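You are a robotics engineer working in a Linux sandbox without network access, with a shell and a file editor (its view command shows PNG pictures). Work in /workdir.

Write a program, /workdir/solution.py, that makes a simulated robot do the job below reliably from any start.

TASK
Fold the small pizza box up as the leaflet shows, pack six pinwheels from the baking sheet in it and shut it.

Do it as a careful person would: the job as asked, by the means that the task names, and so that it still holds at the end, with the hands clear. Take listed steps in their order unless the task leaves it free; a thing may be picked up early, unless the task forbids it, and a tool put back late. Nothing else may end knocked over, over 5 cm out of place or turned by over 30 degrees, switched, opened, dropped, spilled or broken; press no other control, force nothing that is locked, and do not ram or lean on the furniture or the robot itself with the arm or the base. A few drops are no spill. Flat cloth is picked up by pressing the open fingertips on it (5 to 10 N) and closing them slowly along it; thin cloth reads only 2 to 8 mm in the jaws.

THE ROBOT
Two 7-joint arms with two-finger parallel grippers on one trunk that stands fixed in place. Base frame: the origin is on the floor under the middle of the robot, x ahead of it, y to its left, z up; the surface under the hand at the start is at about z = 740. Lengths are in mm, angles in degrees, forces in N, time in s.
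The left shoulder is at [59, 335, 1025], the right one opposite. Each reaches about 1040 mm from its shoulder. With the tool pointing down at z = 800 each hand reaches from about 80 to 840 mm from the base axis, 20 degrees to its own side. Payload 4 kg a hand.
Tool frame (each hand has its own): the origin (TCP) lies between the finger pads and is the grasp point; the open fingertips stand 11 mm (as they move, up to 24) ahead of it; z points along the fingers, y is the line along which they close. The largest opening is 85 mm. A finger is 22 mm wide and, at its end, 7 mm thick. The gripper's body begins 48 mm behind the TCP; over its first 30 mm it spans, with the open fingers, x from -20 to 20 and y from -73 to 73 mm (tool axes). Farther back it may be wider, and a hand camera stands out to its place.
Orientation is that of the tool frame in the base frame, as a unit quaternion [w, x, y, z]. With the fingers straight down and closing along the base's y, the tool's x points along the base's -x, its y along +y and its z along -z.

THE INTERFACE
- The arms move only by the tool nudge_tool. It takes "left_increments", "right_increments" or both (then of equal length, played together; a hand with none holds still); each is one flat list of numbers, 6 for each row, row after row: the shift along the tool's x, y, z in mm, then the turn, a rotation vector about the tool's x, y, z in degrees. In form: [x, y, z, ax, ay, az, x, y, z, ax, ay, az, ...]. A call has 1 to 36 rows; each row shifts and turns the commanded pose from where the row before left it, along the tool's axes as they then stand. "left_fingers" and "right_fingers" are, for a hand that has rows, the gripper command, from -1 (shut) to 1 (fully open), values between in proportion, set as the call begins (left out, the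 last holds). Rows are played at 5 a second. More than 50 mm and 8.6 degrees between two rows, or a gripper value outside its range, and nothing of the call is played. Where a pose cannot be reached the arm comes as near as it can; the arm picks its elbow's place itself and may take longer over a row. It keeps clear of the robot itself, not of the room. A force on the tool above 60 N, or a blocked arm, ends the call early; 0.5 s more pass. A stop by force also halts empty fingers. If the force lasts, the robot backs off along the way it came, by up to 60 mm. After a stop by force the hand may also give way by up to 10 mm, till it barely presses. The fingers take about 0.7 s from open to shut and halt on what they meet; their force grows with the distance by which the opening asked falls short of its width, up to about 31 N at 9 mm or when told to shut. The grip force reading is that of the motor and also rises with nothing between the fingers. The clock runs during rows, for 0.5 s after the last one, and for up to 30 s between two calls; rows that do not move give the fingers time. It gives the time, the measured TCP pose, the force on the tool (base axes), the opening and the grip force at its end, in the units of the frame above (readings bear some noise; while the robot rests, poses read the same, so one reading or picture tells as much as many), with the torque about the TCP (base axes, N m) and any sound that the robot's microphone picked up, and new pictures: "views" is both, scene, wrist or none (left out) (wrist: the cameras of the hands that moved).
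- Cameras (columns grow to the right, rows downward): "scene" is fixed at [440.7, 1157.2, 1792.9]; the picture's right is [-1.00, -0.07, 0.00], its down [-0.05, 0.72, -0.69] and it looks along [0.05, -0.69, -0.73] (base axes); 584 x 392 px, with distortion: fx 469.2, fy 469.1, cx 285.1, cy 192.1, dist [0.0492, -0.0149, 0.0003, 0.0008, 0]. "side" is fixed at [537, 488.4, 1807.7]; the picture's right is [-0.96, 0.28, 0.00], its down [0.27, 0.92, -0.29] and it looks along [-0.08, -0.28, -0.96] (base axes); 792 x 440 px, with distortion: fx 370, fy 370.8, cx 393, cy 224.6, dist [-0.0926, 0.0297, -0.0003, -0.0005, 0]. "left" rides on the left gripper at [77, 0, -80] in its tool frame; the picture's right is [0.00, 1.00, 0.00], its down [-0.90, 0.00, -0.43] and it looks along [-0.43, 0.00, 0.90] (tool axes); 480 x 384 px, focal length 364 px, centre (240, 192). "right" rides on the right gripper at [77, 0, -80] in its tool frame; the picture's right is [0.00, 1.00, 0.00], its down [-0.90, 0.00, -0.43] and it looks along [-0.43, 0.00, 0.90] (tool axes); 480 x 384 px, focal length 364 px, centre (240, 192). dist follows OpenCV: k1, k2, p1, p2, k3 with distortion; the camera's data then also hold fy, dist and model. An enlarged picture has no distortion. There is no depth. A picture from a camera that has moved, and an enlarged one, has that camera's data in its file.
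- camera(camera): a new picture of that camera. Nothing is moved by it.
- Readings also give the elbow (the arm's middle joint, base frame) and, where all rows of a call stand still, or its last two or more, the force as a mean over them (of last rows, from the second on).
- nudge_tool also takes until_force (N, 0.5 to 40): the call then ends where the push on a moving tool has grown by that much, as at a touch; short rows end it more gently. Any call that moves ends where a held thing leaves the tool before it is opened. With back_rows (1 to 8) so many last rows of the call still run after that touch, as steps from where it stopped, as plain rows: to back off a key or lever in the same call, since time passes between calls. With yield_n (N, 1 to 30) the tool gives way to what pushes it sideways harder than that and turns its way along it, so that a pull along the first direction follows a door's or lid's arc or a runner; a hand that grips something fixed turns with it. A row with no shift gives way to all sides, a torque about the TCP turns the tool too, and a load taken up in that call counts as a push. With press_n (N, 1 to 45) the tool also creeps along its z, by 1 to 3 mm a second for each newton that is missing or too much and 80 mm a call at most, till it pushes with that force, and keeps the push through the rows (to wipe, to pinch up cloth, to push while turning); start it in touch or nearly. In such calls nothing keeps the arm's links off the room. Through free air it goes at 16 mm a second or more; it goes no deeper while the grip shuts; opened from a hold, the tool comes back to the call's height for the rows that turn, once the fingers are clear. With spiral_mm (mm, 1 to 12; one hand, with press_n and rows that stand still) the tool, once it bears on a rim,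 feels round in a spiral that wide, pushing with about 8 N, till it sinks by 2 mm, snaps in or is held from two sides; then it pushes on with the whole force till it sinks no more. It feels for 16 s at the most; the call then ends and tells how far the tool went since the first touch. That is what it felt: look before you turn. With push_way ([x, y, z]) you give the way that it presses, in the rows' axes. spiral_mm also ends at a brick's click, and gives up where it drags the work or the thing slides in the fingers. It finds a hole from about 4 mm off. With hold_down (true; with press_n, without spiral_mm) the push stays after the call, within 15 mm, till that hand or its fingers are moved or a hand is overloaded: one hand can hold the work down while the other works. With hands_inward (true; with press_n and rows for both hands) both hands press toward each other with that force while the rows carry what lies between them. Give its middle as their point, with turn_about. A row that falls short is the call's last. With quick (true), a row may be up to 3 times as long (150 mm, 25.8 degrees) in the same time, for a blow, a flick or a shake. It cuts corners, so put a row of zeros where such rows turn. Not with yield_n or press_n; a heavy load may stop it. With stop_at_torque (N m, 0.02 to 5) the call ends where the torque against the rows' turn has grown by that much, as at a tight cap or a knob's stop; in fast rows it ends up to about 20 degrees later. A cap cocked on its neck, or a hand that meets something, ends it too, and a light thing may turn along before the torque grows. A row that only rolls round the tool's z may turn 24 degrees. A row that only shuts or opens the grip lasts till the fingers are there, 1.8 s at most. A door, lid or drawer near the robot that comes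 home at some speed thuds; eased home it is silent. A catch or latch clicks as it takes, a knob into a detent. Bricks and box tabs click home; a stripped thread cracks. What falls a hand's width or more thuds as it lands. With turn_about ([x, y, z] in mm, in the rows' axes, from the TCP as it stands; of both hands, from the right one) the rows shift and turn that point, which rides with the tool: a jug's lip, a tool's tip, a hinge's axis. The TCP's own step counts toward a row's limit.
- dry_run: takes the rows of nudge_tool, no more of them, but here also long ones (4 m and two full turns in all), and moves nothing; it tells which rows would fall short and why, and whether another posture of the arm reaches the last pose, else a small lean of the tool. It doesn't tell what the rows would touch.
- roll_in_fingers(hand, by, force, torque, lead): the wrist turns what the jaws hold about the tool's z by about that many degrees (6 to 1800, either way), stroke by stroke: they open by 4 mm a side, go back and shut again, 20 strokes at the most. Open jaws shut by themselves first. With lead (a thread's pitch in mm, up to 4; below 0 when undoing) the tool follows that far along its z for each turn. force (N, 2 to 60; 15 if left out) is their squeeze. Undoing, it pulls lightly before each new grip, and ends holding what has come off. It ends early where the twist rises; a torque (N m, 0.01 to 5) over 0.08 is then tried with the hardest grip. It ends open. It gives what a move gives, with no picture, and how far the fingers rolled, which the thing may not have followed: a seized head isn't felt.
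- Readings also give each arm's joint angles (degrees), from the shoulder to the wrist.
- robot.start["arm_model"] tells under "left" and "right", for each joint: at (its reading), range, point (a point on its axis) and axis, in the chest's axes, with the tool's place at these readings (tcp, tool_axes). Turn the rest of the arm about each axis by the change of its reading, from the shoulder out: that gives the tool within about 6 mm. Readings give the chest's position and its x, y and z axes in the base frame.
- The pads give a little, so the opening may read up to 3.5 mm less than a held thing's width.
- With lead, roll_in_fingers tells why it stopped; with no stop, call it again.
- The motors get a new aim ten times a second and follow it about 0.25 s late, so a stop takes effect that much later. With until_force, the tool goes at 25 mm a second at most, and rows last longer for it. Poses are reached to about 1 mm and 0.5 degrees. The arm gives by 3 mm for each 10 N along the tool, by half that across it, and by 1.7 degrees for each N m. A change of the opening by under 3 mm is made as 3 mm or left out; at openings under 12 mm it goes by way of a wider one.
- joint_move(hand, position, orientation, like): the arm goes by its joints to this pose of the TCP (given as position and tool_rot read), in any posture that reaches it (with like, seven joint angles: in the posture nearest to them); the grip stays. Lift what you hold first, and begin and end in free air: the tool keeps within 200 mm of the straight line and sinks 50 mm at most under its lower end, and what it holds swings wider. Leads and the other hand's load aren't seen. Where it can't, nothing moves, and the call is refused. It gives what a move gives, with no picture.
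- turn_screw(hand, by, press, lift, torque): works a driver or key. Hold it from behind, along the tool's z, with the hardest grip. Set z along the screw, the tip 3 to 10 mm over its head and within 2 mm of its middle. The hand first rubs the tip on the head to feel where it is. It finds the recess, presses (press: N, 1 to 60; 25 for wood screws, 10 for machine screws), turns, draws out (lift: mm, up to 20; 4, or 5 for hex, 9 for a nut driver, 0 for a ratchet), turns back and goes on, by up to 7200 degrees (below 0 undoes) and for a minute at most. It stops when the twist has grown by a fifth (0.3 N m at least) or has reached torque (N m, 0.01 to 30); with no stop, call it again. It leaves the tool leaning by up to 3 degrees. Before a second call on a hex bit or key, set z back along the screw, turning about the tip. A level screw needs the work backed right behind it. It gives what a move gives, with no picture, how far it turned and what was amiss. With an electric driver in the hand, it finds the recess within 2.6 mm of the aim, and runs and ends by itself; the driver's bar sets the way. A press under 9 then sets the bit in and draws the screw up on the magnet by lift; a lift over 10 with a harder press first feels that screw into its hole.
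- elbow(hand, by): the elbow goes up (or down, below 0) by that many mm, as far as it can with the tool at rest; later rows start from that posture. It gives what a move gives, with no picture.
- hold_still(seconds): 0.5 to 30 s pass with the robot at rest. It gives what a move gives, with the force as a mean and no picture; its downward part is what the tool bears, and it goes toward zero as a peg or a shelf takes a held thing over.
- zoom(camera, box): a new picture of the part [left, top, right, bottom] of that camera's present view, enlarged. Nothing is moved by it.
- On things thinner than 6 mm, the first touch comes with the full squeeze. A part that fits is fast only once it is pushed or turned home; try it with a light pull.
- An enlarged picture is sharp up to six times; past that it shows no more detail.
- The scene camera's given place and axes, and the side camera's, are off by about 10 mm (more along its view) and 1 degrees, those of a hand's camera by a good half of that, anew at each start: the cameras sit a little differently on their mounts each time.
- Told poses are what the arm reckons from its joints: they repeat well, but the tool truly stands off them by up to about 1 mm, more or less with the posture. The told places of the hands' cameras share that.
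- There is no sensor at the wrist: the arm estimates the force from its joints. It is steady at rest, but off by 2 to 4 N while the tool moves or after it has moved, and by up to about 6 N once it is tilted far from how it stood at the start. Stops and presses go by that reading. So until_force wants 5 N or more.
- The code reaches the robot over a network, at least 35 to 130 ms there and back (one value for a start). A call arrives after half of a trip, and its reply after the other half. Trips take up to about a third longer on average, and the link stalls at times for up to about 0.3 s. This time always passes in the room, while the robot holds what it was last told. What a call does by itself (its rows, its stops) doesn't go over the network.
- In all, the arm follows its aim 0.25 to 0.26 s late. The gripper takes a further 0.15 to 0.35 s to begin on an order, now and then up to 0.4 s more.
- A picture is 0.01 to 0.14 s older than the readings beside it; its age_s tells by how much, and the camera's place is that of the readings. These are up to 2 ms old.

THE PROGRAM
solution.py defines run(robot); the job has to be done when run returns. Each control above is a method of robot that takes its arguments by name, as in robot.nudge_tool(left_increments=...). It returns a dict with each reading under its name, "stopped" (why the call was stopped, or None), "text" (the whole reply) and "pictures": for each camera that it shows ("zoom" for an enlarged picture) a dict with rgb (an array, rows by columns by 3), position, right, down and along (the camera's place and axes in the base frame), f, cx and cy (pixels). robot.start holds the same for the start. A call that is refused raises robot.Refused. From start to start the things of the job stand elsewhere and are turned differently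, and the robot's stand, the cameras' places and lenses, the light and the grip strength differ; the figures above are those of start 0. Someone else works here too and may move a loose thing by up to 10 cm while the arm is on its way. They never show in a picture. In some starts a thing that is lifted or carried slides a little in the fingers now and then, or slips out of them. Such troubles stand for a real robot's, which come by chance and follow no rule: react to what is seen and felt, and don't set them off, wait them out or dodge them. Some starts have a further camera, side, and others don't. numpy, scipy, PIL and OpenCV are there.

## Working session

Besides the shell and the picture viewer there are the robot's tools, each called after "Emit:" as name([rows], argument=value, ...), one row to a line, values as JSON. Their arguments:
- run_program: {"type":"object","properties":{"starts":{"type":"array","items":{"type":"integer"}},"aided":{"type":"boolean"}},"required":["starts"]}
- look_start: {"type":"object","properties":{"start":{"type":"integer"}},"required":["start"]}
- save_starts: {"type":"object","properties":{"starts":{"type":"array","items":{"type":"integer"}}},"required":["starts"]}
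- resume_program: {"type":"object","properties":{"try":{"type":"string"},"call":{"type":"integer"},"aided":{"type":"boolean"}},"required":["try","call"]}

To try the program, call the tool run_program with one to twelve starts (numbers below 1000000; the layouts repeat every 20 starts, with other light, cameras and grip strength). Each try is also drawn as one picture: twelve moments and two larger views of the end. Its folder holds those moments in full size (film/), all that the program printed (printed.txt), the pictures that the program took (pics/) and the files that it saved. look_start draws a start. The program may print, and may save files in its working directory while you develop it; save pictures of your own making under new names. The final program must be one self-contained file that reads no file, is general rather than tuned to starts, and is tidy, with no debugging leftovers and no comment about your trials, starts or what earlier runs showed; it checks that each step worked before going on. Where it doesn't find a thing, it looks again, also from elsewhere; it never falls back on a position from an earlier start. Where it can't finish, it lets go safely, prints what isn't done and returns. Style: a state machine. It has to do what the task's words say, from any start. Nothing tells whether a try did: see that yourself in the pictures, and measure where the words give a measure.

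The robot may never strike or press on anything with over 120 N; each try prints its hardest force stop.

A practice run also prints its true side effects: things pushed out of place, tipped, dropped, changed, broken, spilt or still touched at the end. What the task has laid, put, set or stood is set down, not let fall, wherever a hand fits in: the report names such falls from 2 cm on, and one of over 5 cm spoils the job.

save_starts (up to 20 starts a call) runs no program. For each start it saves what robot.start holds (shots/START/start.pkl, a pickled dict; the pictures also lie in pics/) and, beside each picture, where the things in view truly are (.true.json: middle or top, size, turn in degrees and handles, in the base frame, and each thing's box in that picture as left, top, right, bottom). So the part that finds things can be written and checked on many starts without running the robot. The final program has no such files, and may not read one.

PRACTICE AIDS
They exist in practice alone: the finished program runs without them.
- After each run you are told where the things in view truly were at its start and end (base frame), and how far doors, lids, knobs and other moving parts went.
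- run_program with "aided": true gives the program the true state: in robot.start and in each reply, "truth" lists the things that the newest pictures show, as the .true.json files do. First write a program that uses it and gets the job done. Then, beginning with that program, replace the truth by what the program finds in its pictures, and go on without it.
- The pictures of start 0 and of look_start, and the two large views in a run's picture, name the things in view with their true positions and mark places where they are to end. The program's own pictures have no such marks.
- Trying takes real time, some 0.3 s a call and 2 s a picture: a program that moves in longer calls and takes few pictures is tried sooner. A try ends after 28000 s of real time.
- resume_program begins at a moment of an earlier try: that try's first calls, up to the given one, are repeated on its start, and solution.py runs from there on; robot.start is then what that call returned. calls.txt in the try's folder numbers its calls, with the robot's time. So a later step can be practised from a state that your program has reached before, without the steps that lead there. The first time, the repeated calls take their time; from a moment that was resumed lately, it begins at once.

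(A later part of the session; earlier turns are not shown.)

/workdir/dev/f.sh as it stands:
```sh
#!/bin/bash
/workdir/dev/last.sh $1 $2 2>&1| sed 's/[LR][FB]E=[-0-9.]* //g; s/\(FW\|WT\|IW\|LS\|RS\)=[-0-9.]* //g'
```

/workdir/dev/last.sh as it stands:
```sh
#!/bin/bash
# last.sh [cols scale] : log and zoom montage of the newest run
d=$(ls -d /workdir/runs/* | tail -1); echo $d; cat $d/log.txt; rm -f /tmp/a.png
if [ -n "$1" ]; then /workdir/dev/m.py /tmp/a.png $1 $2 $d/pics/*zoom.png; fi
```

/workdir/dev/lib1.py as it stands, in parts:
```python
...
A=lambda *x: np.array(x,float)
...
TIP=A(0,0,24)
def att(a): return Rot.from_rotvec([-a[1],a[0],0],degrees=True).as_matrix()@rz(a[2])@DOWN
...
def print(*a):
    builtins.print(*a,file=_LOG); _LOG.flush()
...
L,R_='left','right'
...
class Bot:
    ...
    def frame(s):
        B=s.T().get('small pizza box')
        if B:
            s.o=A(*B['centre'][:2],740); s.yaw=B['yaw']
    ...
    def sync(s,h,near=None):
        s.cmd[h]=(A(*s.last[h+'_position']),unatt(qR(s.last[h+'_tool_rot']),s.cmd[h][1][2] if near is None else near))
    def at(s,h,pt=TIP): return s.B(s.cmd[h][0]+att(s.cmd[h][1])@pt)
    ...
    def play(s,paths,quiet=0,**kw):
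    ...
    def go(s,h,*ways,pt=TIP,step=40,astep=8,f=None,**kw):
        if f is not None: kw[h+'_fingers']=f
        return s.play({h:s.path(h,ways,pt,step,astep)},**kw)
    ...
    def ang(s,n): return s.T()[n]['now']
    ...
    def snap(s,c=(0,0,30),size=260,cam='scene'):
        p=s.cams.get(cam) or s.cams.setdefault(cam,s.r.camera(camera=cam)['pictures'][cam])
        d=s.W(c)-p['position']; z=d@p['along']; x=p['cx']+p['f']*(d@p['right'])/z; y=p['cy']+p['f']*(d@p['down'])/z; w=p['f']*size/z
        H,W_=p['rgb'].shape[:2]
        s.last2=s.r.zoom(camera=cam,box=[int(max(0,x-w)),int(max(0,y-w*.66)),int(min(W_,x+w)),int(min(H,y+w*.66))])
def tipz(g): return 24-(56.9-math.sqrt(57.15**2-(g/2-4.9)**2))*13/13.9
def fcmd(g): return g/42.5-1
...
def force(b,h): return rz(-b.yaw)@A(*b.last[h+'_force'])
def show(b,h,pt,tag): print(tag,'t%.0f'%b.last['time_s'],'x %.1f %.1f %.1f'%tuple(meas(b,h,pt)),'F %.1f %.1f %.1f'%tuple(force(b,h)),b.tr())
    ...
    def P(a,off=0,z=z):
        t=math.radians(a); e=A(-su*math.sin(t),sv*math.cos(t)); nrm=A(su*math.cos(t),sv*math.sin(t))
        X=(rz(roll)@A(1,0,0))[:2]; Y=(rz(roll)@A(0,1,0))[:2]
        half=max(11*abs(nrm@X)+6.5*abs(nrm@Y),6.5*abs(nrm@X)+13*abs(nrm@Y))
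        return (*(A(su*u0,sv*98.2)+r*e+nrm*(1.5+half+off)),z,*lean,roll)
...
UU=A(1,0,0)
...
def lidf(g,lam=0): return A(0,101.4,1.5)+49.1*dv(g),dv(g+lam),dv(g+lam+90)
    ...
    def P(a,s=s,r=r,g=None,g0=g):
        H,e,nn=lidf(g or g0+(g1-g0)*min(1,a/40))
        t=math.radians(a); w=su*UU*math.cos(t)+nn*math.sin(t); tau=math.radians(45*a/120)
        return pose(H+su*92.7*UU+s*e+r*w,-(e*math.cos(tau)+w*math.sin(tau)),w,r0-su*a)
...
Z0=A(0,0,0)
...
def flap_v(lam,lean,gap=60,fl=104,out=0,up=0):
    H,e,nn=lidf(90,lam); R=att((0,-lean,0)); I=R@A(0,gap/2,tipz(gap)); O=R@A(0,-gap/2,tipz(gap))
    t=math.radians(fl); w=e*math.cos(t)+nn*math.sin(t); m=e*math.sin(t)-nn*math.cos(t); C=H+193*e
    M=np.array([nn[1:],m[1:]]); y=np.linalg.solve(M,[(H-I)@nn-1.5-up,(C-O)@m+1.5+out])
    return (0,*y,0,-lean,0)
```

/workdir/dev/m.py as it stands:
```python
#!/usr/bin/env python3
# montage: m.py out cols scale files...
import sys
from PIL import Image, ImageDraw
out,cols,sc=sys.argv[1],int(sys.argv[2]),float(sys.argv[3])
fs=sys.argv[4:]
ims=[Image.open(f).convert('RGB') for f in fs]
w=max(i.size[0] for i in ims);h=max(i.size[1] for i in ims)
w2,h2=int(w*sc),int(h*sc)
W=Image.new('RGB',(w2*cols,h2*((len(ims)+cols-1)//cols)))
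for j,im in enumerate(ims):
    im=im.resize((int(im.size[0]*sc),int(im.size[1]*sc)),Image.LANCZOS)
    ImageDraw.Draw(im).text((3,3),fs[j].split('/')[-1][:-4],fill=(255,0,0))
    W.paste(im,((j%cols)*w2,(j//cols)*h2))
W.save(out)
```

Emit:
resume_program(try="runs/042_start7", call=244, aided=true)

```text
start 7: the program ran to its end; ended at 643 s after 28 calls; force stops 0; side effects: none; picture: runs/044_start7/film.png
truly, at the start (base frame, mm): small pizza box middle [453.0, 176.0, 741.0], turned 0.0 degrees; pinwheel middle [374.0, -187.0, 755.0], turned 144.0 degrees; small pizza box inside top [453.0, 178.0, 743.0], turned 0.0 degrees; pinwheel middle [408.0, -294.0, 755.0], turned 133.0 degrees; pinwheel middle [480.0, -151.0, 755.0], turned -162.0 degrees; pinwheel middle [444.0, -222.0, 755.0], turned -23.0 degrees; pinwheel middle [338.0, -259.0, 755.0], turned -109.0 degrees; pinwheel middle [410.0, -116.0, 755.0], turned -106.0 degrees; small pizza box right front ear middle [574.0, 48.0, 741.0], turned to -0.0 degrees (shut 90.0, open 0.0); small pizza box right side middle [575.0, 176.0, 741.0], turned to 0.0 degrees (shut 90.0, open 0.0); small pizza box front wall middle [453.0, 50.0, 741.0], turned to -0.0 degrees (shut 90.0, open 0.0); small pizza box wall top middle [452.0, 22.0, 741.0], turned to -0.0 degrees (shut 90.0, open 0.0); small pizza box inner wall middle [452.0, -5.0, 741.0], turned to 0.0 degrees (shut 90.0, open 0.0); pizza box leaflet middle [775.0, 113.0, 873.0], turned -94.0 degrees; baking sheet middle [409.0, -205.0, 744.0], turned 153.0 degrees; box of yellow cornmeal middle [835.0, -330.0, 825.0], turned -100.0 degrees
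truly, at the end (base frame, mm): small pizza box middle [460.0, 84.0, 741.0], turned -1.0 degrees; pinwheel middle [516.0, 134.0, 754.0], turned -162.0 degrees; small pizza box inside top [460.0, 85.0, 743.0], turned -1.0 degrees; pinwheel middle [460.0, 134.0, 754.0], turned -106.0 degrees; pinwheel middle [406.0, 135.0, 754.0], turned 143.0 degrees; pinwheel middle [518.0, 47.0, 754.0], turned -26.0 degrees; pinwheel middle [462.0, 52.0, 754.0], turned 130.0 degrees; pinwheel middle [406.0, 53.0, 754.0], turned -105.0 degrees; small pizza box lid flap middle [462.0, 240.0, 982.0], turned to 53.4 degrees (shut 90.0, open 0.0); small pizza box lid middle [462.0, 236.0, 872.0], turned to 33.5 degrees (shut 90.0, open 0.0); small pizza box right lid wing middle [561.0, 218.0, 878.0], turned to 68.4 degrees (shut 90.0, open 0.0); small pizza box left lid wing middle [364.0, 220.0, 879.0], turned to 71.5 degrees (shut 90.0, open 0.0); small pizza box back wall middle [461.0, 202.0, 759.0], turned to 46.2 degrees (shut 90.0, open 0.0); small pizza box right back ear middle [531.0, 182.0, 767.0], turned to 87.3 degrees (shut 90.0, open 0.0); small pizza box left back ear middle [392.0, 184.0, 767.0], turned to 86.9 degrees (shut 90.0, open 0.0); small pizza box wall top middle [458.0, -15.0, 791.0], turned to 79.5 degrees (shut 90.0, open 0.0)
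truly, parts that move: small pizza box right front ear turns from 90 (shut) to 0 (open) degrees: -0 at the start, -0 to -0 on the way, -0 at the end; small pizza box right side turns from 90 (shut) to 0 (open) degrees: 0 at the start, 0 to 88.8 on the way, 88.7 at the end; small pizza box front wall turns from 90 (shut) to 0 (open) degrees: -0 at the start, -0 to 89.5 on the way, 89.5 at the end; small pizza box wall top turns from 90 (shut) to 0 (open) degrees: -0 at the start, -0 to 79.5 on the way, 79.5 at the end; small pizza box inner wall turns from 90 (shut) to 0 (open) degrees: 0 at the start, 0 to 99.5 on the way, 99.5 at the end; small pizza box right lid wing turns from 90 (shut) to 0 (open) degrees: 86.6 at the start, 68.4 to 86.6 on the way, 68.4 at the end; small pizza box left lid wing turns from 90 (shut) to 0 (open) degrees: 86.7 at the start, 71.5 to 86.7 on the way, 71.5 at the end; small pizza box lid turns from 90 (shut) to 0 (open) degrees: 63.6 at the start, 33.5 to 63.6 on the way, 33.5 at the end
```

```bash
cd /workdir; dev/f.sh; d=$(ls -d runs/* | tail -1); dev/m.py /tmp/a.png 3 0.8 $(ls $d/pics/*zoom.png | tail -3)
```

```text
/workdir/runs/044_start7
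L off t589 x -0.8 -99.7 260.4 F -1.4 -1.5 -0.8 box 460,107,741 y-1 t0 BW=84.9 LID=57.5 LW=86.5 RW=86.4 FL=66.6 
backstop t592 x -0.6 115.5 21.5 F 0.5 2.0 -0.5 box 460,99,741 y-1 t0 BW=79.5 LID=38.9 LW=73.4 RW=69.6 FL=66.5 
R on t594 x -0.5 -26.5 198.4 F -2.8 -1.0 2.9 box 460,98,741 y-1 t0 BW=76.4 LID=42.6 LW=72.5 RW=68.6 FL=103.4 
70 t600 x -1.4 -78.9 105.7 F -1.7 0.8 1.0 box 460,96,741 y-1 t0 BW=75.8 LID=42.1 FL=67.6 
flap in t601 x -0.6 -64.3 101.1 F -1.1 0.5 -0.8 box 460,96,741 y-1 t0 BW=75.7 LID=42.1 FL=66.7 
lam74 t603 x -1.0 -68.2 90.8 F -1.2 0.9 -0.2 box 460,96,741 y-1 t0 BW=75.7 LID=42.2 
lam78 t604 x -1.1 -70.8 79.2 F -0.7 -0.4 1.2 box 460,96,741 y-1 t0 BW=75.6 LID=42.3 
lam80 t606 x -0.5 -71.7 73.9 F -2.4 0.2 0.6 box 460,96,741 y-1 t0 BW=75.6 LID=42.3 
lam82 t606 x -0.6 -72.8 69.2 F -0.9 0.1 -0.5 box 460,96,741 y-1 t0 BW=75.6 LID=42.3 
out t608 x -0.4 -82.3 69.9 F -1.2 0.8 -0.5 box 460,96,741 y-1 t0 BW=75.6 LID=42.3 
off t610 x -0.2 -86.2 111.9 F -2.1 0.4 0.2 box 460,96,741 y-1 t0 BW=75.6 LID=42.3 FL=66.6 
press t613 x -1.0 -68.9 66.1 F 0.2 -0.7 1.3 box 460,95,741 y-1 t0 BW=74.6 LID=43.1 
press t614 x -0.9 -68.9 58.0 F -2.4 -0.5 0.3 box 460,95,741 y-1 t0 BW=74.6 LID=43.1 
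press t616 x -0.9 -68.6 53.8 F -2.7 0.1 -0.2 box 460,95,741 y-1 t0 BW=74.6 LID=43.1 
press t616 x -0.7 -68.9 52.9 F -2.0 0.3 -0.9 box 460,95,741 y-1 t0 BW=74.5 LID=43.2 
press t617 x -0.7 -69.4 50.7 F -2.6 0.1 0.9 box 460,95,741 y-1 t0 BW=74.3 LID=43.8 
press t618 x -0.1 -69.6 48.7 F -1.7 0.6 0.1 box 460,95,741 y-1 t0 BW=74.2 LID=44 
R off t619 x -1.3 -69.0 160.7 F -2.3 -0.7 -0.8 box 460,84,741 y-1 t0 BW=74.2 LID=36.4 LW=71.5 RW=68.4 FL=33.3 
L off t621 x -1.0 -68.9 160.3 F -1.4 0.6 -0.3 box 460,84,741 y-1 t0 LID=33.5 LW=71.5 RW=68.4 FL=53.4 
later t643 x -1.0 -68.4 260.5 F -1.6 -1.4 -1.3 box 460,84,741 y-1 t0 BW=46.2 LID=33.5 LW=71.5 RW=68.4 FL=53.4 
```

View /tmp/a.png

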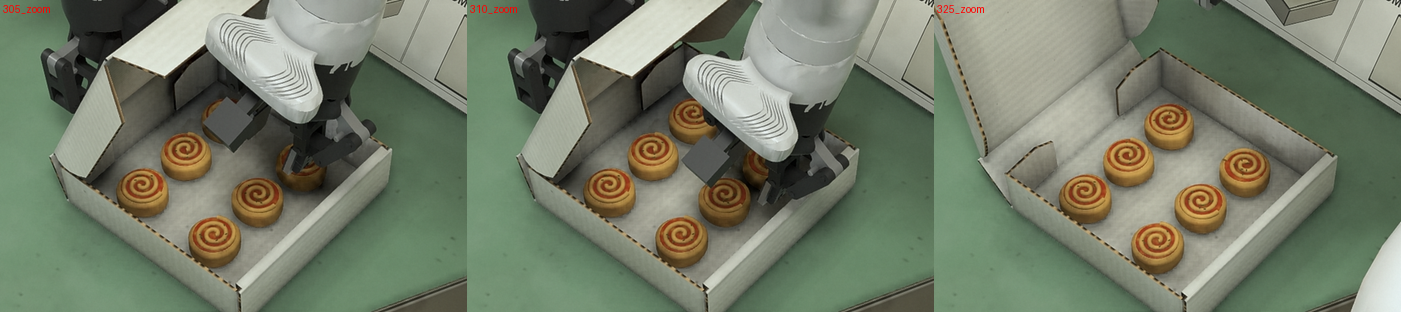

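```bash
cd /workdir
cat >> dev/lib1.py <<'E'
def on_lid(lam,u,s,gap,a,side):
    H,e,nn=lidf(90,lam); R=att(a)
    c=R@A(0,side*(gap/2+3),tipz(gap)); low=max((R@A(x,side*(gap/2+y),tipz(gap))-c)@nn for x in(-11,11) for y in(0,6.5))
    return (*(H+u*UU+s*e-(1.5+low)*nn-c),*a)
E
cat dev/lib1.py > solution.py; cat >> solution.py <<'E'
def run(robot):
    b=Bot(robot); b.sync(L,235); b.sync(R_,-55)
    b.go(L,b.at(L)+A(5,30,100),(0,170,200,0,0,270),views='scene'); show(b,R_,TIP,'L off'); b.frame()
    tp=A(0,0,tipz(70))
    b.go(L,(0,130,100,0,0,270),(0,130,30,0,0,270),(0,103+11+1,30,0,0,270),pt=tp,f=fcmd(70),step=20,views='scene'); show(b,L,TIP,'backstop')
    b.go(R_,on_lid(64,-62,135,60,(-8,-24,-55),1),on_lid(66,-66,170,60,(-8,-15,-55),1),*[on_lid(66,-66,170,60,(-8*k,-15,-55*k),1) for k in(.8,.6,.4,.2,0)],on_lid(67,-10,170,60,(0,-15,0),1),pt=Z0,step=10,views='scene'); show(b,R_,TIP,'round')
    V=lambda l,**k: flap_v(l,15,gap=36,**k)
    b.go(R_,on_lid(68,0,182,36,(0,-15,0),1),V(70,out=14),pt=Z0,step=3,f=fcmd(36),views='scene'); show(b,R_,TIP,'70')
    b.go(R_,V(70,fl=106),pt=Z0,step=3,views='scene'); show(b,R_,TIP,'flap in'); b.snap((0,0,50),200)
    for l in (74,78,80,82):
        b.go(R_,V(l,fl=104-(l-70)*.5),pt=Z0,step=3,views='scene'); show(b,R_,TIP,'lam%d'%l)
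    b.snap((0,0,50),200)
    b.go(R_,V(82,out=10,fl=98),pt=Z0,step=3,views='scene'); show(b,R_,TIP,'out')
    b.go(R_,on_lid(82,0,175,36,(0,10,0),1),on_lid(83,0,140,36,(0,0,0),1),pt=Z0,step=5,views='scene'); show(b,R_,TIP,'level')
    for l in (86,88,90,91,92,93):
        b.go(R_,on_lid(l,0,140,36,(0,0,0),1),pt=Z0,step=3,views='scene'); show(b,R_,TIP,'press')
        if force(b,R_)[2]>12: break
    b.last=b.r.hold_still(seconds=8)
    b.go(R_,(0,-70,160,0,0,0),views='scene'); show(b,R_,TIP,'R off')
    b.go(L,(0,140,40),(0,160,200),views='scene'); show(b,R_,TIP,'L off')
    b.last=b.r.hold_still(seconds=20); b.go(R_,(0,-70,260,0,0,0),views='both'); show(b,R_,TIP,'later'); b.snap((0,0,50),200)
E
```

```text
(no output)
```

Emit:
resume_program(try="runs/042_start7", call=244, aided=true)

```text
start 7: the program ran to its end; ended at 647 s after 23 calls; force stops 0; side effects: none; picture: runs/045_start7/film.png
truly, at the start (base frame, mm): small pizza box middle [453.0, 176.0, 741.0], turned 0.0 degrees; pinwheel middle [374.0, -187.0, 755.0], turned 144.0 degrees; small pizza box inside top [453.0, 178.0, 743.0], turned 0.0 degrees; pinwheel middle [408.0, -294.0, 755.0], turned 133.0 degrees; pinwheel middle [480.0, -151.0, 755.0], turned -162.0 degrees; pinwheel middle [444.0, -222.0, 755.0], turned -23.0 degrees; pinwheel middle [338.0, -259.0, 755.0], turned -109.0 degrees; pinwheel middle [410.0, -116.0, 755.0], turned -106.0 degrees; small pizza box right front ear middle [574.0, 48.0, 741.0], turned to -0.0 degrees (shut 90.0, open 0.0); small pizza box right side middle [575.0, 176.0, 741.0], turned to 0.0 degrees (shut 90.0, open 0.0); small pizza box front wall middle [453.0, 50.0, 741.0], turned to -0.0 degrees (shut 90.0, open 0.0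); small pizza box wall top middle [452.0, 22.0, 741.0], turned to -0.0 degrees (shut 90.0, open 0.0); small pizza box inner wall middle [452.0, -5.0, 741.0], turned to 0.0 degrees (shut 90.0, open 0.0); pizza box leaflet middle [775.0, 113.0, 873.0], turned -94.0 degrees; baking sheet middle [409.0, -205.0, 744.0], turned 153.0 degrees; box of yellow cornmeal middle [835.0, -330.0, 825.0], turned -100.0 degrees
truly, at the end (base frame, mm): small pizza box middle [528.0, 108.0, 741.0], turned 21.0 degrees; pinwheel middle [458.0, 135.0, 754.0], turned 163.0 degrees; pinwheel middle [597.0, 86.0, 754.0], turned -6.0 degrees; pinwheel middle [541.0, 70.0, 754.0], turned 150.0 degrees; pinwheel middle [485.0, 50.0, 754.0], turned -86.0 degrees; small pizza box lid flap middle [556.0, 34.0, 880.0], turned to 56.8 degrees (shut 90.0, open 0.0); small pizza box lid middle [520.0, 129.0, 840.0], turned to 64.1 degrees (shut 90.0, open 0.0); small pizza box left lid wing middle [438.0, 83.0, 825.0], turned to 86.7 degrees (shut 90.0, open 0.0); small pizza box back wall middle [491.0, 204.0, 766.0], turned to 85.3 degrees (shut 90.0, open 0.0); small pizza box left back ear middle [428.0, 175.0, 767.0], turned to 89.2 degrees (shut 90.0, open 0.0); small pizza box right lid wing middle [612.0, 150.0, 825.0], turned to 86.7 degrees (shut 90.0, open 0.0); small pizza box wall top middle [564.0, 16.0, 791.0], turned to 79.5 degrees (shut 90.0, open 0.0); small pizza box left side middle [438.0, 73.0, 766.0], turned to 88.8 degrees (shut 90.0, open 0.0); small pizza box left front ear middle [500.0, -9.0, 767.0], turned to 89.6 degrees (shut 90.0, open 0.0); small pizza box inner wall middle [562.0, 19.0, 768.0], turned to 99.5 degrees (shut 90.0, open 0.0); small pizza box front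 wall middle [565.0, 13.0, 766.0], turned to 89.5 degrees (shut 90.0, open 0.0)
truly, parts that move: small pizza box right front ear turns from 90 (shut) to 0 (open) degrees: -0 at the start, -0 to -0 on the way, -0 at the end; small pizza box right side turns from 90 (shut) to 0 (open) degrees: 0 at the start, 0 to 88.8 on the way, 88.8 at the end; small pizza box front wall turns from 90 (shut) to 0 (open) degrees: -0 at the start, -0 to 89.5 on the way, 89.5 at the end; small pizza box wall top turns from 90 (shut) to 0 (open) degrees: -0 at the start, -0 to 79.5 on the way, 79.5 at the end; small pizza box inner wall turns from 90 (shut) to 0 (open) degrees: 0 at the start, 0 to 99.5 on the way, 99.5 at the end; small pizza box right lid wing turns from 90 (shut) to 0 (open) degrees: 86.6 at the start, 86.6 to 87.5 on the way, 86.7 at the end; small pizza box left lid wing turns from 90 (shut) to 0 (open) degrees: 86.7 at the start, 86.6 to 88 on the way, 86.7 at the end; small pizza box lid turns from 90 (shut) to 0 (open) degrees: 63.6 at the start, 61.1 to 89 on the way, 64.1 at the end
```

```bash
cd /workdir; dev/f.sh; d=$(ls -d runs/* | tail -1); dev/m.py /tmp/a.png 3 0.8 $(ls $d/pics/*zoom.png | tail -3)
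```

```text
/workdir/runs/045_start7
L off t586 x -83.1 -4.8 104.1 F -1.2 0.9 0.5 box 460,107,741 y-1 t0 BW=85 LID=63.4 LW=86.7 RW=86.6 FL=66.6 
backstop t589 x -0.3 114.7 21.7 F -0.3 2.8 -0.1 box 460,105,741 y-1 t0 BW=86.5 LID=61.1 LW=86.6 RW=86.6 FL=66.6 
round t594 x -10.5 -84.1 107.0 F -2.2 -2.0 0.1 box 507,92,741 y19 t0 BW=90.2 LID=61.3 LW=86.7 RW=86.7 FL=63.2 
70 t596 x 0.7 -77.4 111.3 F -2.9 -2.6 7.7 box 521,97,741 y21 t0 BW=84 LID=68 LW=87.6 RW=86.7 FL=63 
flap in t599 x 3.0 -68.8 107.5 F -2.3 -12.3 11.3 box 523,108,741 y21 t0 BW=84.4 LID=69.6 LW=87.6 RW=86.7 FL=60.2 
SHORT right 10.0 [2.0, 48.5, -55.3, 95.7, 39.7, 43.9, 109.2] [-0.4, -11.2, 13.0]
lam74 t601 x 4.3 -71.4 99.4 F -0.2 -11.2 13.0 box 523,109,741 y21 t0 BW=84.9 LID=72.3 LW=88 RW=86.9 FL=57 
SHORT right 11.2 [1.9, 49.0, -54.2, 96.8, 40.6, 41.8, 108.3] [1.2, -12.2, 13.6]
lam78 t602 x 6.7 -74.8 88.3 F 1.4 -12.2 13.6 box 524,110,741 y21 t0 BW=85.5 LID=76.1 LW=87.3 RW=87 FL=50.8 
SHORT right 12.4 [1.8, 49.2, -53.8, 97.4, 41.0, 40.7, 108.0] [2.1, -11.9, 16.1]
lam80 t603 x 7.2 -76.2 83.8 F 2.3 -11.9 16.1 box 524,110,741 y21 t0 BW=85.8 LID=77.6 LW=87.1 RW=87.1 FL=49.1 
SHORT right 12.9 [1.9, 49.6, -53.1, 97.7, 41.5, 39.9, 107.4] [2.7, -13.1, 15.4]
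lam82 t604 x 8.1 -76.9 78.5 F 2.9 -13.1 15.4 box 524,111,741 y22 t0 BW=86 LID=79.7 LW=87.2 RW=87.2 FL=48.4 
out t607 x 4.7 -81.1 77.6 F 1.7 -2.4 8.2 box 522,109,741 y21 t0 BW=88.1 LID=78.2 LW=87.2 RW=87.2 FL=50.7 
SHORT right 16.2 [19.1, 53.1, -45.9, 81.0, 40.8, 64.5, 105.5] [-4.2, -26.6, 7.3]
level t610 x 2.0 -75.0 68.0 F -3.7 -26.7 7.3 box 524,123,741 y19 t0 BW=86.8 LID=86.4 LW=87.4 RW=87.4 FL=47.5 
SHORT right 16.2 [18.1, 53.3, -46.1, 82.2, 41.1, 62.4, 105.5] [-4.9, -28.2, 10.1]
press t611 x 2.9 -75.2 62.9 F -4.4 -28.3 10.1 box 525,124,741 y19 t0 BW=87 LID=88.1 LW=87.5 RW=87.5 FL=47.6 
SHORT right 16.1 [18.0, 53.4, -46.0, 82.5, 41.3, 61.8, 105.4] [-5.5, -27.5, 13.5]
press t612 x 2.8 -75.0 59.8 F -5.0 -27.6 13.5 box 525,124,741 y19 t0 BW=87.1 LID=88.9 LW=87.5 RW=87.5 FL=42.2 
R off t623 x 0.1 -70.4 159.5 F -0.6 -0.6 -0.9 box 528,108,741 y21 t0 BW=85.3 LID=64.1 LW=86.7 RW=86.7 FL=56.8 
L off t625 x -0.1 -69.9 159.6 F -1.6 -0.5 0.3 box 528,108,741 y21 t0 BW=85.3 LID=64.1 LW=86.7 RW=86.7 FL=56.8 
later t647 x -0.0 -69.9 260.4 F -2.9 -1.2 0.9 box 528,108,741 y21 t0 BW=85.3 LID=64.1 LW=86.7 RW=86.7 FL=56.8 
```

View /tmp/a.png

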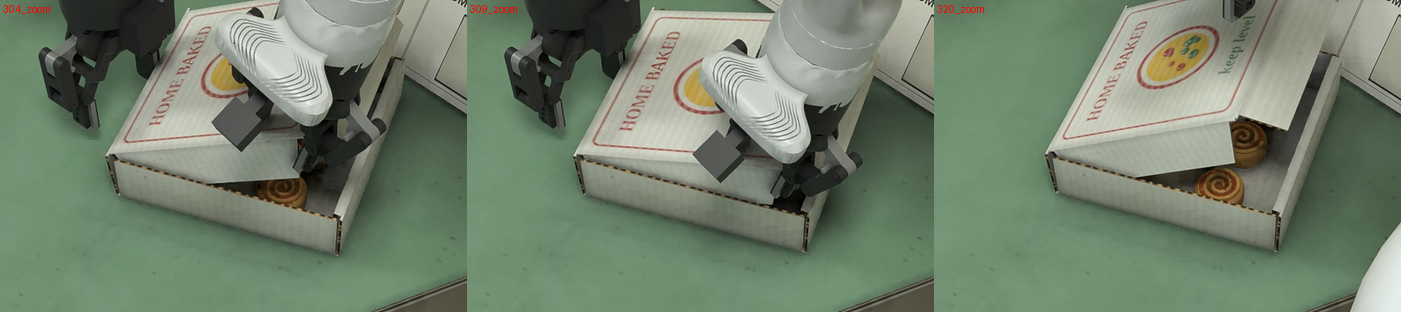

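```bash
cd /workdir
cat dev/lib1.py > solution.py; cat >> solution.py <<'E'
def run(robot):
    b=Bot(robot); b.sync(L,235); b.sync(R_,-55)
    up=lambda x,d:(*(A(*x[:3])+d),*x[3:])
    x=on_lid(66,40,75,0.,(8,12,270),1)
    b.go(L,b.at(L)+A(5,20,60)); b.go(L,up(x,A(0,15,50)),up(x,A(0,5,10)),pt=Z0,f=-1); b.go(L,x,pt=Z0,step=3,views='scene'); show(b,L,TIP,'L on lid')
    b.go(R_,b.at(R_)+A(-5,10,70),(0,-110,190,0,-15,0),views='scene'); show(b,R_,TIP,'R off'); b.frame()
    V=lambda l,**k: flap_v(l,15,gap=36,**k)
    x=V(62,out=12,up=8); b.go(R_,up(x,A(0,-10,30)),x,pt=Z0,step=15,f=fcmd(36)); b.go(R_,V(66,out=10),V(70,out=8),pt=Z0,step=5,views='scene'); show(b,R_,TIP,'70')
    tp=A(0,0,tipz(70))
    b.go(L,b.at(L)+A(0,20,40),(0,130,100,0,0,270)); b.go(L,(0,130,30,0,0,270),(0,103+11+1,30,0,0,270),pt=tp,f=fcmd(70),step=20,views='scene'); show(b,L,TIP,'backstop')
    b.go(R_,V(70,fl=106),pt=Z0,step=3,views='scene'); show(b,R_,TIP,'flap in'); b.snap((0,0,50),200)
    if b.ang('lid flap')<92: return
    for l in (74,78,80,82):
        b.go(R_,V(l,fl=104-(l-70)*.5),pt=Z0,step=3,views='scene'); show(b,R_,TIP,'lam%d'%l)
    b.snap((0,0,50),200)
    b.go(R_,V(82,out=6,fl=98),pt=Z0,step=3,views='scene'); show(b,R_,TIP,'out')
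    b.go(R_,on_lid(82,0,175,36,(0,10,0),1),on_lid(83,0,140,36,(0,0,0),1),pt=Z0,step=5,views='scene'); show(b,R_,TIP,'level')
    for l in (86,88,90,91,92,93):
        b.go(R_,on_lid(l,0,140,36,(0,0,0),1),pt=Z0,step=3,views='scene'); show(b,R_,TIP,'press')
        if force(b,R_)[2]>12: break
    b.last=b.r.hold_still(seconds=8)
    b.go(R_,(0,-70,160,0,0,0),views='scene'); show(b,R_,TIP,'R off')
    b.go(L,(0,140,40),(0,160,200),views='scene'); show(b,R_,TIP,'L off')
    b.last=b.r.hold_still(seconds=20); b.go(R_,(0,-70,260,0,0,0),views='both'); show(b,R_,TIP,'later'); b.snap((0,0,50),200)
E
```

```text
(no output)
```

Emit:
resume_program(try="runs/042_start7", call=244, aided=true)

```text
start 7: the program crashed; ended at 608 s after 19 calls; force stops 0; side effects: pizzabox lid is still touched; pizzabox flap is still touched; picture: runs/046_start7/film.png
truly, at the start (base frame, mm): small pizza box middle [453.0, 176.0, 741.0], turned 0.0 degrees; pinwheel middle [374.0, -187.0, 755.0], turned 144.0 degrees; small pizza box inside top [453.0, 178.0, 743.0], turned 0.0 degrees; pinwheel middle [408.0, -294.0, 755.0], turned 133.0 degrees; pinwheel middle [480.0, -151.0, 755.0], turned -162.0 degrees; pinwheel middle [444.0, -222.0, 755.0], turned -23.0 degrees; pinwheel middle [338.0, -259.0, 755.0], turned -109.0 degrees; pinwheel middle [410.0, -116.0, 755.0], turned -106.0 degrees; small pizza box right front ear middle [574.0, 48.0, 741.0], turned to -0.0 degrees (shut 90.0, open 0.0); small pizza box right side middle [575.0, 176.0, 741.0], turned to 0.0 degrees (shut 90.0, open 0.0); small pizza box front wall middle [453.0, 50.0, 741.0], turned to -0.0 degrees (shut 90.0, open 0.0); small pizza box wall top middle [452.0, 22.0, 741.0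], turned to -0.0 degrees (shut 90.0, open 0.0); small pizza box inner wall middle [452.0, -5.0, 741.0], turned to 0.0 degrees (shut 90.0, open 0.0); pizza box leaflet middle [775.0, 113.0, 873.0], turned -94.0 degrees; baking sheet middle [409.0, -205.0, 744.0], turned 153.0 degrees; box of yellow cornmeal middle [835.0, -330.0, 825.0], turned -100.0 degrees
truly, at the end (base frame, mm): small pizza box middle [460.0, 103.0, 741.0], turned -1.0 degrees; pinwheel middle [517.0, 64.0, 754.0], turned -26.0 degrees; pinwheel middle [406.0, 69.0, 754.0], turned -105.0 degrees; small pizza box back wall middle [461.0, 204.0, 766.0], turned to 90.5 degrees (shut 90.0, open 0.0); small pizza box lid flap middle [459.0, 6.0, 815.0], turned to 71.6 degrees (shut 90.0, open 0.0); small pizza box wall top middle [459.0, 5.0, 791.0], turned to 82.2 degrees (shut 90.0, open 0.0); small pizza box left back ear middle [392.0, 202.0, 767.0], turned to 90.0 degrees (shut 90.0, open 0.0); small pizza box inner wall middle [459.0, 8.0, 767.0], turned to 96.9 degrees (shut 90.0, open 0.0); small pizza box front wall middle [458.0, 1.0, 766.0], turned to 89.5 degrees (shut 90.0, open 0.0); small pizza box lid middle [460.0, 110.0, 811.0], turned to 77.1 degrees (shut 90.0, open 0.0); small pizza box left front ear middle [391.0, 6.0, 767.0], turned to 89.6 degrees (shut 90.0, open 0.0); small pizza box left lid wing middle [367.0, 104.0, 793.0], turned to 87.3 degrees (shut 90.0, open 0.0); small pizza box right lid wing middle [553.0, 101.0, 793.0], turned to 87.2 degrees (shut 90.0, open 0.0); small pizza box left side middle [363.0, 104.0, 766.0], turned to 88.8 degrees (shut 90.0, open 0.0); small pizza box right side middle [557.0, 102.0, 766.0], turned to 88.8 degrees (shut 90.0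, open 0.0); baking sheet middle [413.0, -212.0, 744.0], turned 153.0 degrees
truly, parts that move: small pizza box right front ear turns from 90 (shut) to 0 (open) degrees: -0 at the start, -0 to -0 on the way, -0 at the end; small pizza box right side turns from 90 (shut) to 0 (open) degrees: 0 at the start, 0 to 88.8 on the way, 88.8 at the end; small pizza box front wall turns from 90 (shut) to 0 (open) degrees: -0 at the start, -0 to 89.5 on the way, 89.5 at the end; small pizza box wall top turns from 90 (shut) to 0 (open) degrees: -0 at the start, -0 to 82.2 on the way, 82.2 at the end; small pizza box inner wall turns from 90 (shut) to 0 (open) degrees: 0 at the start, 0 to 99.5 on the way, 96.9 at the end; small pizza box right lid wing turns from 90 (shut) to 0 (open) degrees: 86.6 at the start, 86.6 to 87.2 on the way, 87.2 at the end; small pizza box left lid wing turns from 90 (shut) to 0 (open) degrees: 86.7 at the start, 86.7 to 87.3 on the way, 87.3 at the end; small pizza box lid turns from 90 (shut) to 0 (open) degrees: 63.6 at the start, 63.6 to 78.9 on the way, 77.1 at the end
Traceback (most recent call last):
  File "solution.py", line 307, in run
    b.go(R_,on_lid(82,0,175,36,(0,10,0),1),on_lid(83,0,140,36,(0,0,0),1),pt=Z0,step=5,views='scene'); show(b,R_,TIP,'level')
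    ~~~~^^^^^^^^^^^^^^^^^^^^^^^^^^^^^^^^^^^^^^^^^^^^^^^^^^^^^^^^^^^^^^^^^^^^^^^^^^^^^^^^^^^^^^^^^^^^
  File "solution.py", line 90, in go
    return s.play({h:s.path(h,ways,pt,step,astep)},**kw)
           ~~~~~~^^^^^^^^^^^^^^^^^^^^^^^^^^^^^^^^^^^^^^^
  File "solution.py", line 81, in play
    return s.play({h:p[min(k,len(p)-1):] for h,p in paths.items()},quiet,**kw)
           ~~~~~~^^^^^^^^^^^^^^^^^^^^^^^^^^^^^^^^^^^^^^^^^^^^^^^^^^^^^^^^^^^^^
  File "solution.py", line 73, in play
    s.last=s.r.nudge_tool(**arg,**k2)
           ~~~~~~~~~~~~~~^^^^^^^^^^^^
  File "solution.py", line 23, in g
    x=f(**kw); s.n+=1
Refused: row 1 steps farther than a row can; nothing moved
```

```bash
cd /workdir; dev/f.sh; d=$(ls -d runs/* | tail -1); dev/m.py /tmp/a.png 3 0.8 $(ls $d/pics/*zoom.png | tail -3)
```

```text
/workdir/runs/046_start7
L on lid t588 x 37.3 35.3 85.3 F 0.4 0.4 2.0 box 460,107,741 y-1 t0 BW=89.5 LID=66 LW=86.9 RW=86.9 FL=66.6 
R off t590 x -0.5 -109.2 190.5 F -0.5 0.2 -0.3 box 460,107,741 y-1 t0 BW=89.5 LID=66 LW=86.9 RW=86.9 FL=66.6 
70 t594 x -0.6 -73.1 103.8 F -1.8 0.2 0.7 box 460,107,741 y-1 t0 BW=89.9 LID=70.4 LW=87 RW=87 FL=74.6 
backstop t598 x -0.4 115.6 21.9 F -0.0 2.0 -0.4 box 460,107,741 y-1 t0 BW=89.8 LID=70.5 LW=87 RW=87 FL=73.5 
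flap in t599 x 0.1 -65.8 101.2 F -1.1 -3.0 1.0 box 460,109,741 y-1 t0 BW=89.4 LID=70.7 LW=87 RW=87 FL=92.1 
lam74 t601 x 0.2 -68.8 91.4 F 0.4 -1.2 2.8 box 460,109,741 y-1 t0 BW=89.9 LID=73.5 LW=87.1 RW=87.1 FL=91.6 
lam78 t602 x -0.0 -71.5 80.6 F -1.7 -4.0 1.7 box 460,109,741 y-1 t0 BW=89.9 LID=77.4 LW=87.3 RW=87.2 FL=88.2 
lam80 t604 x -0.0 -71.1 80.1 F -2.1 -4.4 12.2 box 460,109,741 y-1 t0 BW=89.2 LID=78.1 LW=87.3 RW=87.2 FL=87.4 
SHORT right 11.5 [3.8, 50.9, -54.6, 94.8, 41.4, 45.1, 108.8] [-2.9, -4.3, 20.8]
lam82 t605 x -0.1 -70.6 79.7 F -2.8 -4.3 20.8 box 460,109,741 y-1 t0 BW=88.5 LID=78.9 LW=87.3 RW=87.2 FL=86.7 
SHORT right 12.6 [2.9, 50.8, -54.9, 95.5, 41.5, 44.1, 109.0] [-1.8, 4.7, 14.4]
out t606 x -0.0 -71.9 79.9 F -1.9 4.7 14.4 box 460,109,741 y-1 t0 BW=90.2 LID=77.2 LW=87.3 RW=87.2 FL=88.8 
```

View /tmp/a.png

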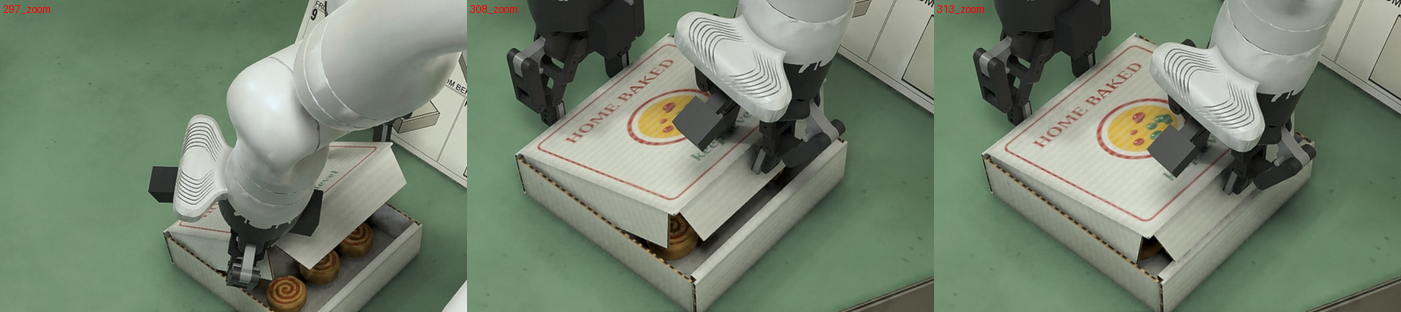

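```bash
cd /workdir; sed -n '252,258p' runs/046_start7/calls.txt
python3 - <<'E'
s=open('/workdir/dev/lib1.py').read()
s=s.replace("""                    return s.play({h:p[min(k,len(p)-1):] for h,p in paths.items()},quiet,**kw)""","""                    print('held stop'); P={}
                    for h,p in paths.items():
                        p=p[min(k,len(p)-1):]; p0,a0=s.cmd[h]; P[h]=[(p0+(p[0][0]-p0)*j/4,a0+(p[0][1]-a0)*j/4) for j in(1,2,3)]+p
                    return s.play(P,quiet,**kw)""")
open('/workdir/dev/lib1.py','w').write(s)
E
cat dev/lib1.py > solution.py; cat >> solution.py <<'E'
def run(robot):
    b=Bot(robot); b.sync(L,270); b.sync(R_,0); b.o=A(460,107,740); b.yaw=-1
    V=lambda l,**k: flap_v(l,15,gap=36,**k)
    b.go(R_,V(70,fl=106,out=-6),pt=Z0,step=3,views='scene'); show(b,R_,TIP,'flap in')
    for l in (74,78,80,82):
        b.go(R_,V(l,fl=104-(l-70)*.5,out=-6),pt=Z0,step=3,views='scene'); show(b,R_,TIP,'lam%d'%l)
        if force(b,R_)[2]>10: return
    b.snap((0,0,50),200)
    b.go(R_,V(83,out=2,fl=95),pt=Z0,step=3,views='scene'); show(b,R_,TIP,'out')
    b.go(R_,V(83,out=2,fl=95,up=25),pt=Z0,step=6,views='scene'); show(b,R_,TIP,'up')
    b.go(R_,(0,-60,110,0,0,0),f=-1,views='scene'); show(b,R_,TIP,'hop')
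    for l in (80,86,88,90,91,92,93):
        b.go(R_,on_lid(l,0,165,0,(0,0,0),1),pt=Z0,step=4,views='scene'); show(b,R_,TIP,'press')
        if force(b,R_)[2]>12: break
    b.last=b.r.hold_still(seconds=8); b.snap((0,0,50),200)
    b.go(R_,(0,-70,160,0,0,0),views='scene'); show(b,R_,TIP,'R off')
    b.go(L,(0,140,40),(0,160,200),views='scene'); show(b,R_,TIP,'L off')
    b.last=b.r.hold_still(seconds=20); b.go(R_,(0,-70,260,0,0,0),views='both'); show(b,R_,TIP,'later'); b.snap((0,0,50),200)
E
```

```text
252 597.7 s nudge_tool
253 598.9 s nudge_tool
254 599.0 s camera
255 599.2 s zoom
256 600.6 s nudge_tool
257 602.0 s nudge_tool
258 603.8 s nudge_tool
```

Emit:
resume_program(try="runs/046_start7", call=255, aided=true)

```text
start 7: the program ran to its end; ended at 655 s after 25 calls; force stops 0; side effects: none; picture: runs/047_start7/film.png
truly, at the start (base frame, mm): small pizza box middle [453.0, 176.0, 741.0], turned 0.0 degrees; pinwheel middle [374.0, -187.0, 755.0], turned 144.0 degrees; small pizza box inside top [453.0, 178.0, 743.0], turned 0.0 degrees; pinwheel middle [408.0, -294.0, 755.0], turned 133.0 degrees; pinwheel middle [480.0, -151.0, 755.0], turned -162.0 degrees; pinwheel middle [444.0, -222.0, 755.0], turned -23.0 degrees; pinwheel middle [338.0, -259.0, 755.0], turned -109.0 degrees; pinwheel middle [410.0, -116.0, 755.0], turned -106.0 degrees; small pizza box right front ear middle [574.0, 48.0, 741.0], turned to -0.0 degrees (shut 90.0, open 0.0); small pizza box right side middle [575.0, 176.0, 741.0], turned to 0.0 degrees (shut 90.0, open 0.0); small pizza box front wall middle [453.0, 50.0, 741.0], turned to -0.0 degrees (shut 90.0, open 0.0); small pizza box wall top middle [452.0, 22.0, 741.0], turned to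 -0.0 degrees (shut 90.0, open 0.0); small pizza box inner wall middle [452.0, -5.0, 741.0], turned to 0.0 degrees (shut 90.0, open 0.0); pizza box leaflet middle [775.0, 113.0, 873.0], turned -94.0 degrees; baking sheet middle [409.0, -205.0, 744.0], turned 153.0 degrees; box of yellow cornmeal middle [835.0, -330.0, 825.0], turned -100.0 degrees
truly, at the end (base frame, mm): small pizza box middle [460.0, 107.0, 741.0], turned -1.0 degrees; small pizza box inside top [460.0, 109.0, 743.0], turned -1.0 degrees; pinwheel middle [517.0, 68.0, 754.0], turned -26.0 degrees; small pizza box back wall middle [461.0, 209.0, 766.0], turned to 89.8 degrees (shut 90.0, open 0.0); small pizza box left back ear middle [392.0, 206.0, 766.0], turned to 89.6 degrees (shut 90.0, open 0.0); small pizza box wall top middle [458.0, 9.0, 791.0], turned to 79.5 degrees (shut 90.0, open 0.0); small pizza box lid middle [460.0, 112.0, 787.0], turned to 92.1 degrees (shut 90.0, open 0.0); small pizza box inner wall middle [458.0, 12.0, 768.0], turned to 99.5 degrees (shut 90.0, open 0.0); small pizza box front wall middle [458.0, 5.0, 766.0], turned to 89.5 degrees (shut 90.0, open 0.0); small pizza box lid flap middle [458.0, 16.0, 764.0], turned to 88.1 degrees (shut 90.0, open 0.0); small pizza box left front ear middle [391.0, 10.0, 766.0], turned to 89.6 degrees (shut 90.0, open 0.0); small pizza box right lid wing middle [552.0, 108.0, 768.0], turned to 87.8 degrees (shut 90.0, open 0.0); small pizza box left lid wing middle [367.0, 111.0, 768.0], turned to 87.8 degrees (shut 90.0, open 0.0); small pizza box right side middle [556.0, 106.0, 766.0], turned to 89.4 degrees (shut 90.0, open 0.0); small pizza box left side middle [363.0, 108.0, 766.0], turned to 89.4 degrees (shut 90.0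, open 0.0); pizza box leaflet middle [775.0, 113.0, 873.0], turned -94.0 degrees
truly, parts that move: small pizza box right front ear turns from 90 (shut) to 0 (open) degrees: -0 at the start, -0 to -0 on the way, -0 at the end; small pizza box right side turns from 90 (shut) to 0 (open) degrees: 0 at the start, 0 to 89.4 on the way, 89.4 at the end; small pizza box front wall turns from 90 (shut) to 0 (open) degrees: -0 at the start, -0 to 89.5 on the way, 89.5 at the end; small pizza box wall top turns from 90 (shut) to 0 (open) degrees: -0 at the start, -0 to 79.5 on the way, 79.5 at the end; small pizza box inner wall turns from 90 (shut) to 0 (open) degrees: 0 at the start, 0 to 99.5 on the way, 99.5 at the end; small pizza box right lid wing turns from 90 (shut) to 0 (open) degrees: 86.6 at the start, 86.6 to 87.8 on the way, 87.8 at the end; small pizza box left lid wing turns from 90 (shut) to 0 (open) degrees: 86.7 at the start, 86.7 to 87.8 on the way, 87.8 at the end; small pizza box lid turns from 90 (shut) to 0 (open) degrees: 63.6 at the start, 63.6 to 92.1 on the way, 92.1 at the end
```

```bash
cd /workdir; dev/f.sh; d=$(ls -d runs/* | tail -1); dev/m.py /tmp/a.png 3 0.8 $(ls $d/pics/*zoom.png | tail -3)
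```

```text
/workdir/runs/047_start7
flap in t600 x 0.1 -60.8 98.7 F -0.9 -3.2 1.4 box 460,109,741 y-1 t0 BW=89.2 LID=71.4 LW=87.1 RW=87 FL=108.6 
lam74 t602 x -0.0 -61.9 89.1 F -2.0 -2.9 1.3 box 460,109,741 y-1 t0 BW=89.4 LID=74.3 LW=87.1 RW=87.1 FL=116.5 
lam78 t604 x -0.1 -65.2 79.2 F -1.8 -3.2 2.6 box 460,109,741 y-1 t0 BW=89.9 LID=77.4 LW=87.3 RW=87.2 FL=112.9 
lam80 t605 x -0.0 -66.1 73.4 F -1.4 -4.4 3.4 box 460,109,741 y-1 t0 BW=89.9 LID=79.6 LW=87.3 RW=87.3 FL=112.8 
lam82 t606 x -0.0 -66.9 67.9 F -0.9 -3.6 4.2 box 460,109,741 y-1 t0 BW=89.8 LID=81.8 LW=87.4 RW=87.4 FL=112.6 
held stop
out t609 x 0.3 -76.4 65.9 F -1.4 1.2 0.4 box 460,107,741 y-1 t0 BW=90.5 LID=82.5 LW=87.4 RW=87.4 FL=94.9 
up t610 x -0.5 -75.5 91.6 F -1.7 -0.2 0.1 box 460,107,741 y-1 t0 BW=90.5 LID=82.5 LW=87.4 RW=87.4 FL=94.9 
hop t612 x -1.0 -60.2 109.6 F -2.1 -1.6 -0.1 box 460,107,741 y-1 t0 BW=90.5 LID=82.5 LW=87.4 RW=87.4 FL=94.9 
press t614 x -0.7 -64.1 81.3 F -0.3 -0.2 0.9 box 460,107,741 y-1 t0 BW=90.5 LID=82.5 LW=87.4 RW=87.4 FL=94.9 
press t615 x -0.0 -66.5 64.4 F -3.0 0.7 1.1 box 460,107,741 y-1 t0 BW=90.5 LID=85.3 LW=87.5 RW=87.5 FL=93.8 
press t616 x 0.1 -66.8 58.3 F -1.3 -0.1 0.7 box 460,107,741 y-1 t0 BW=90.4 LID=87.4 LW=87.6 RW=87.6 FL=92.4 
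press t617 x 0.2 -66.9 52.4 F -0.9 -0.6 2.6 box 460,107,741 y-1 t0 BW=90.4 LID=89.4 LW=87.7 RW=87.7 FL=90.9 
press t618 x 0.2 -67.1 50.2 F -2.0 -0.5 3.4 box 460,107,741 y-1 t0 BW=90.2 LID=90.3 LW=87.7 RW=87.7 FL=90 
press t619 x 0.2 -66.8 47.6 F -0.8 -0.8 2.4 box 460,107,741 y-1 t0 BW=90.2 LID=91.2 LW=87.8 RW=87.8 FL=89.1 
press t620 x 0.1 -66.7 46.0 F -1.2 -1.2 4.5 box 460,107,741 y-1 t0 BW=90.2 LID=91.8 LW=87.8 RW=87.8 FL=88.5 
R off t630 x -0.1 -71.2 160.2 F -1.3 0.4 -0.6 box 460,107,741 y-1 t0 BW=89.8 LID=92.1 LW=87.8 RW=87.8 FL=88.1 
L off t632 x -0.7 -70.8 160.1 F -1.6 1.2 0.1 box 460,107,741 y-1 t0 BW=89.8 LID=92.1 LW=87.8 RW=87.8 FL=88.1 
later t654 x -0.6 -70.7 259.7 F -1.3 -1.5 -0.5 box 460,107,741 y-1 t0 BW=89.8 LID=92.1 LW=87.8 RW=87.8 FL=88.1 
```

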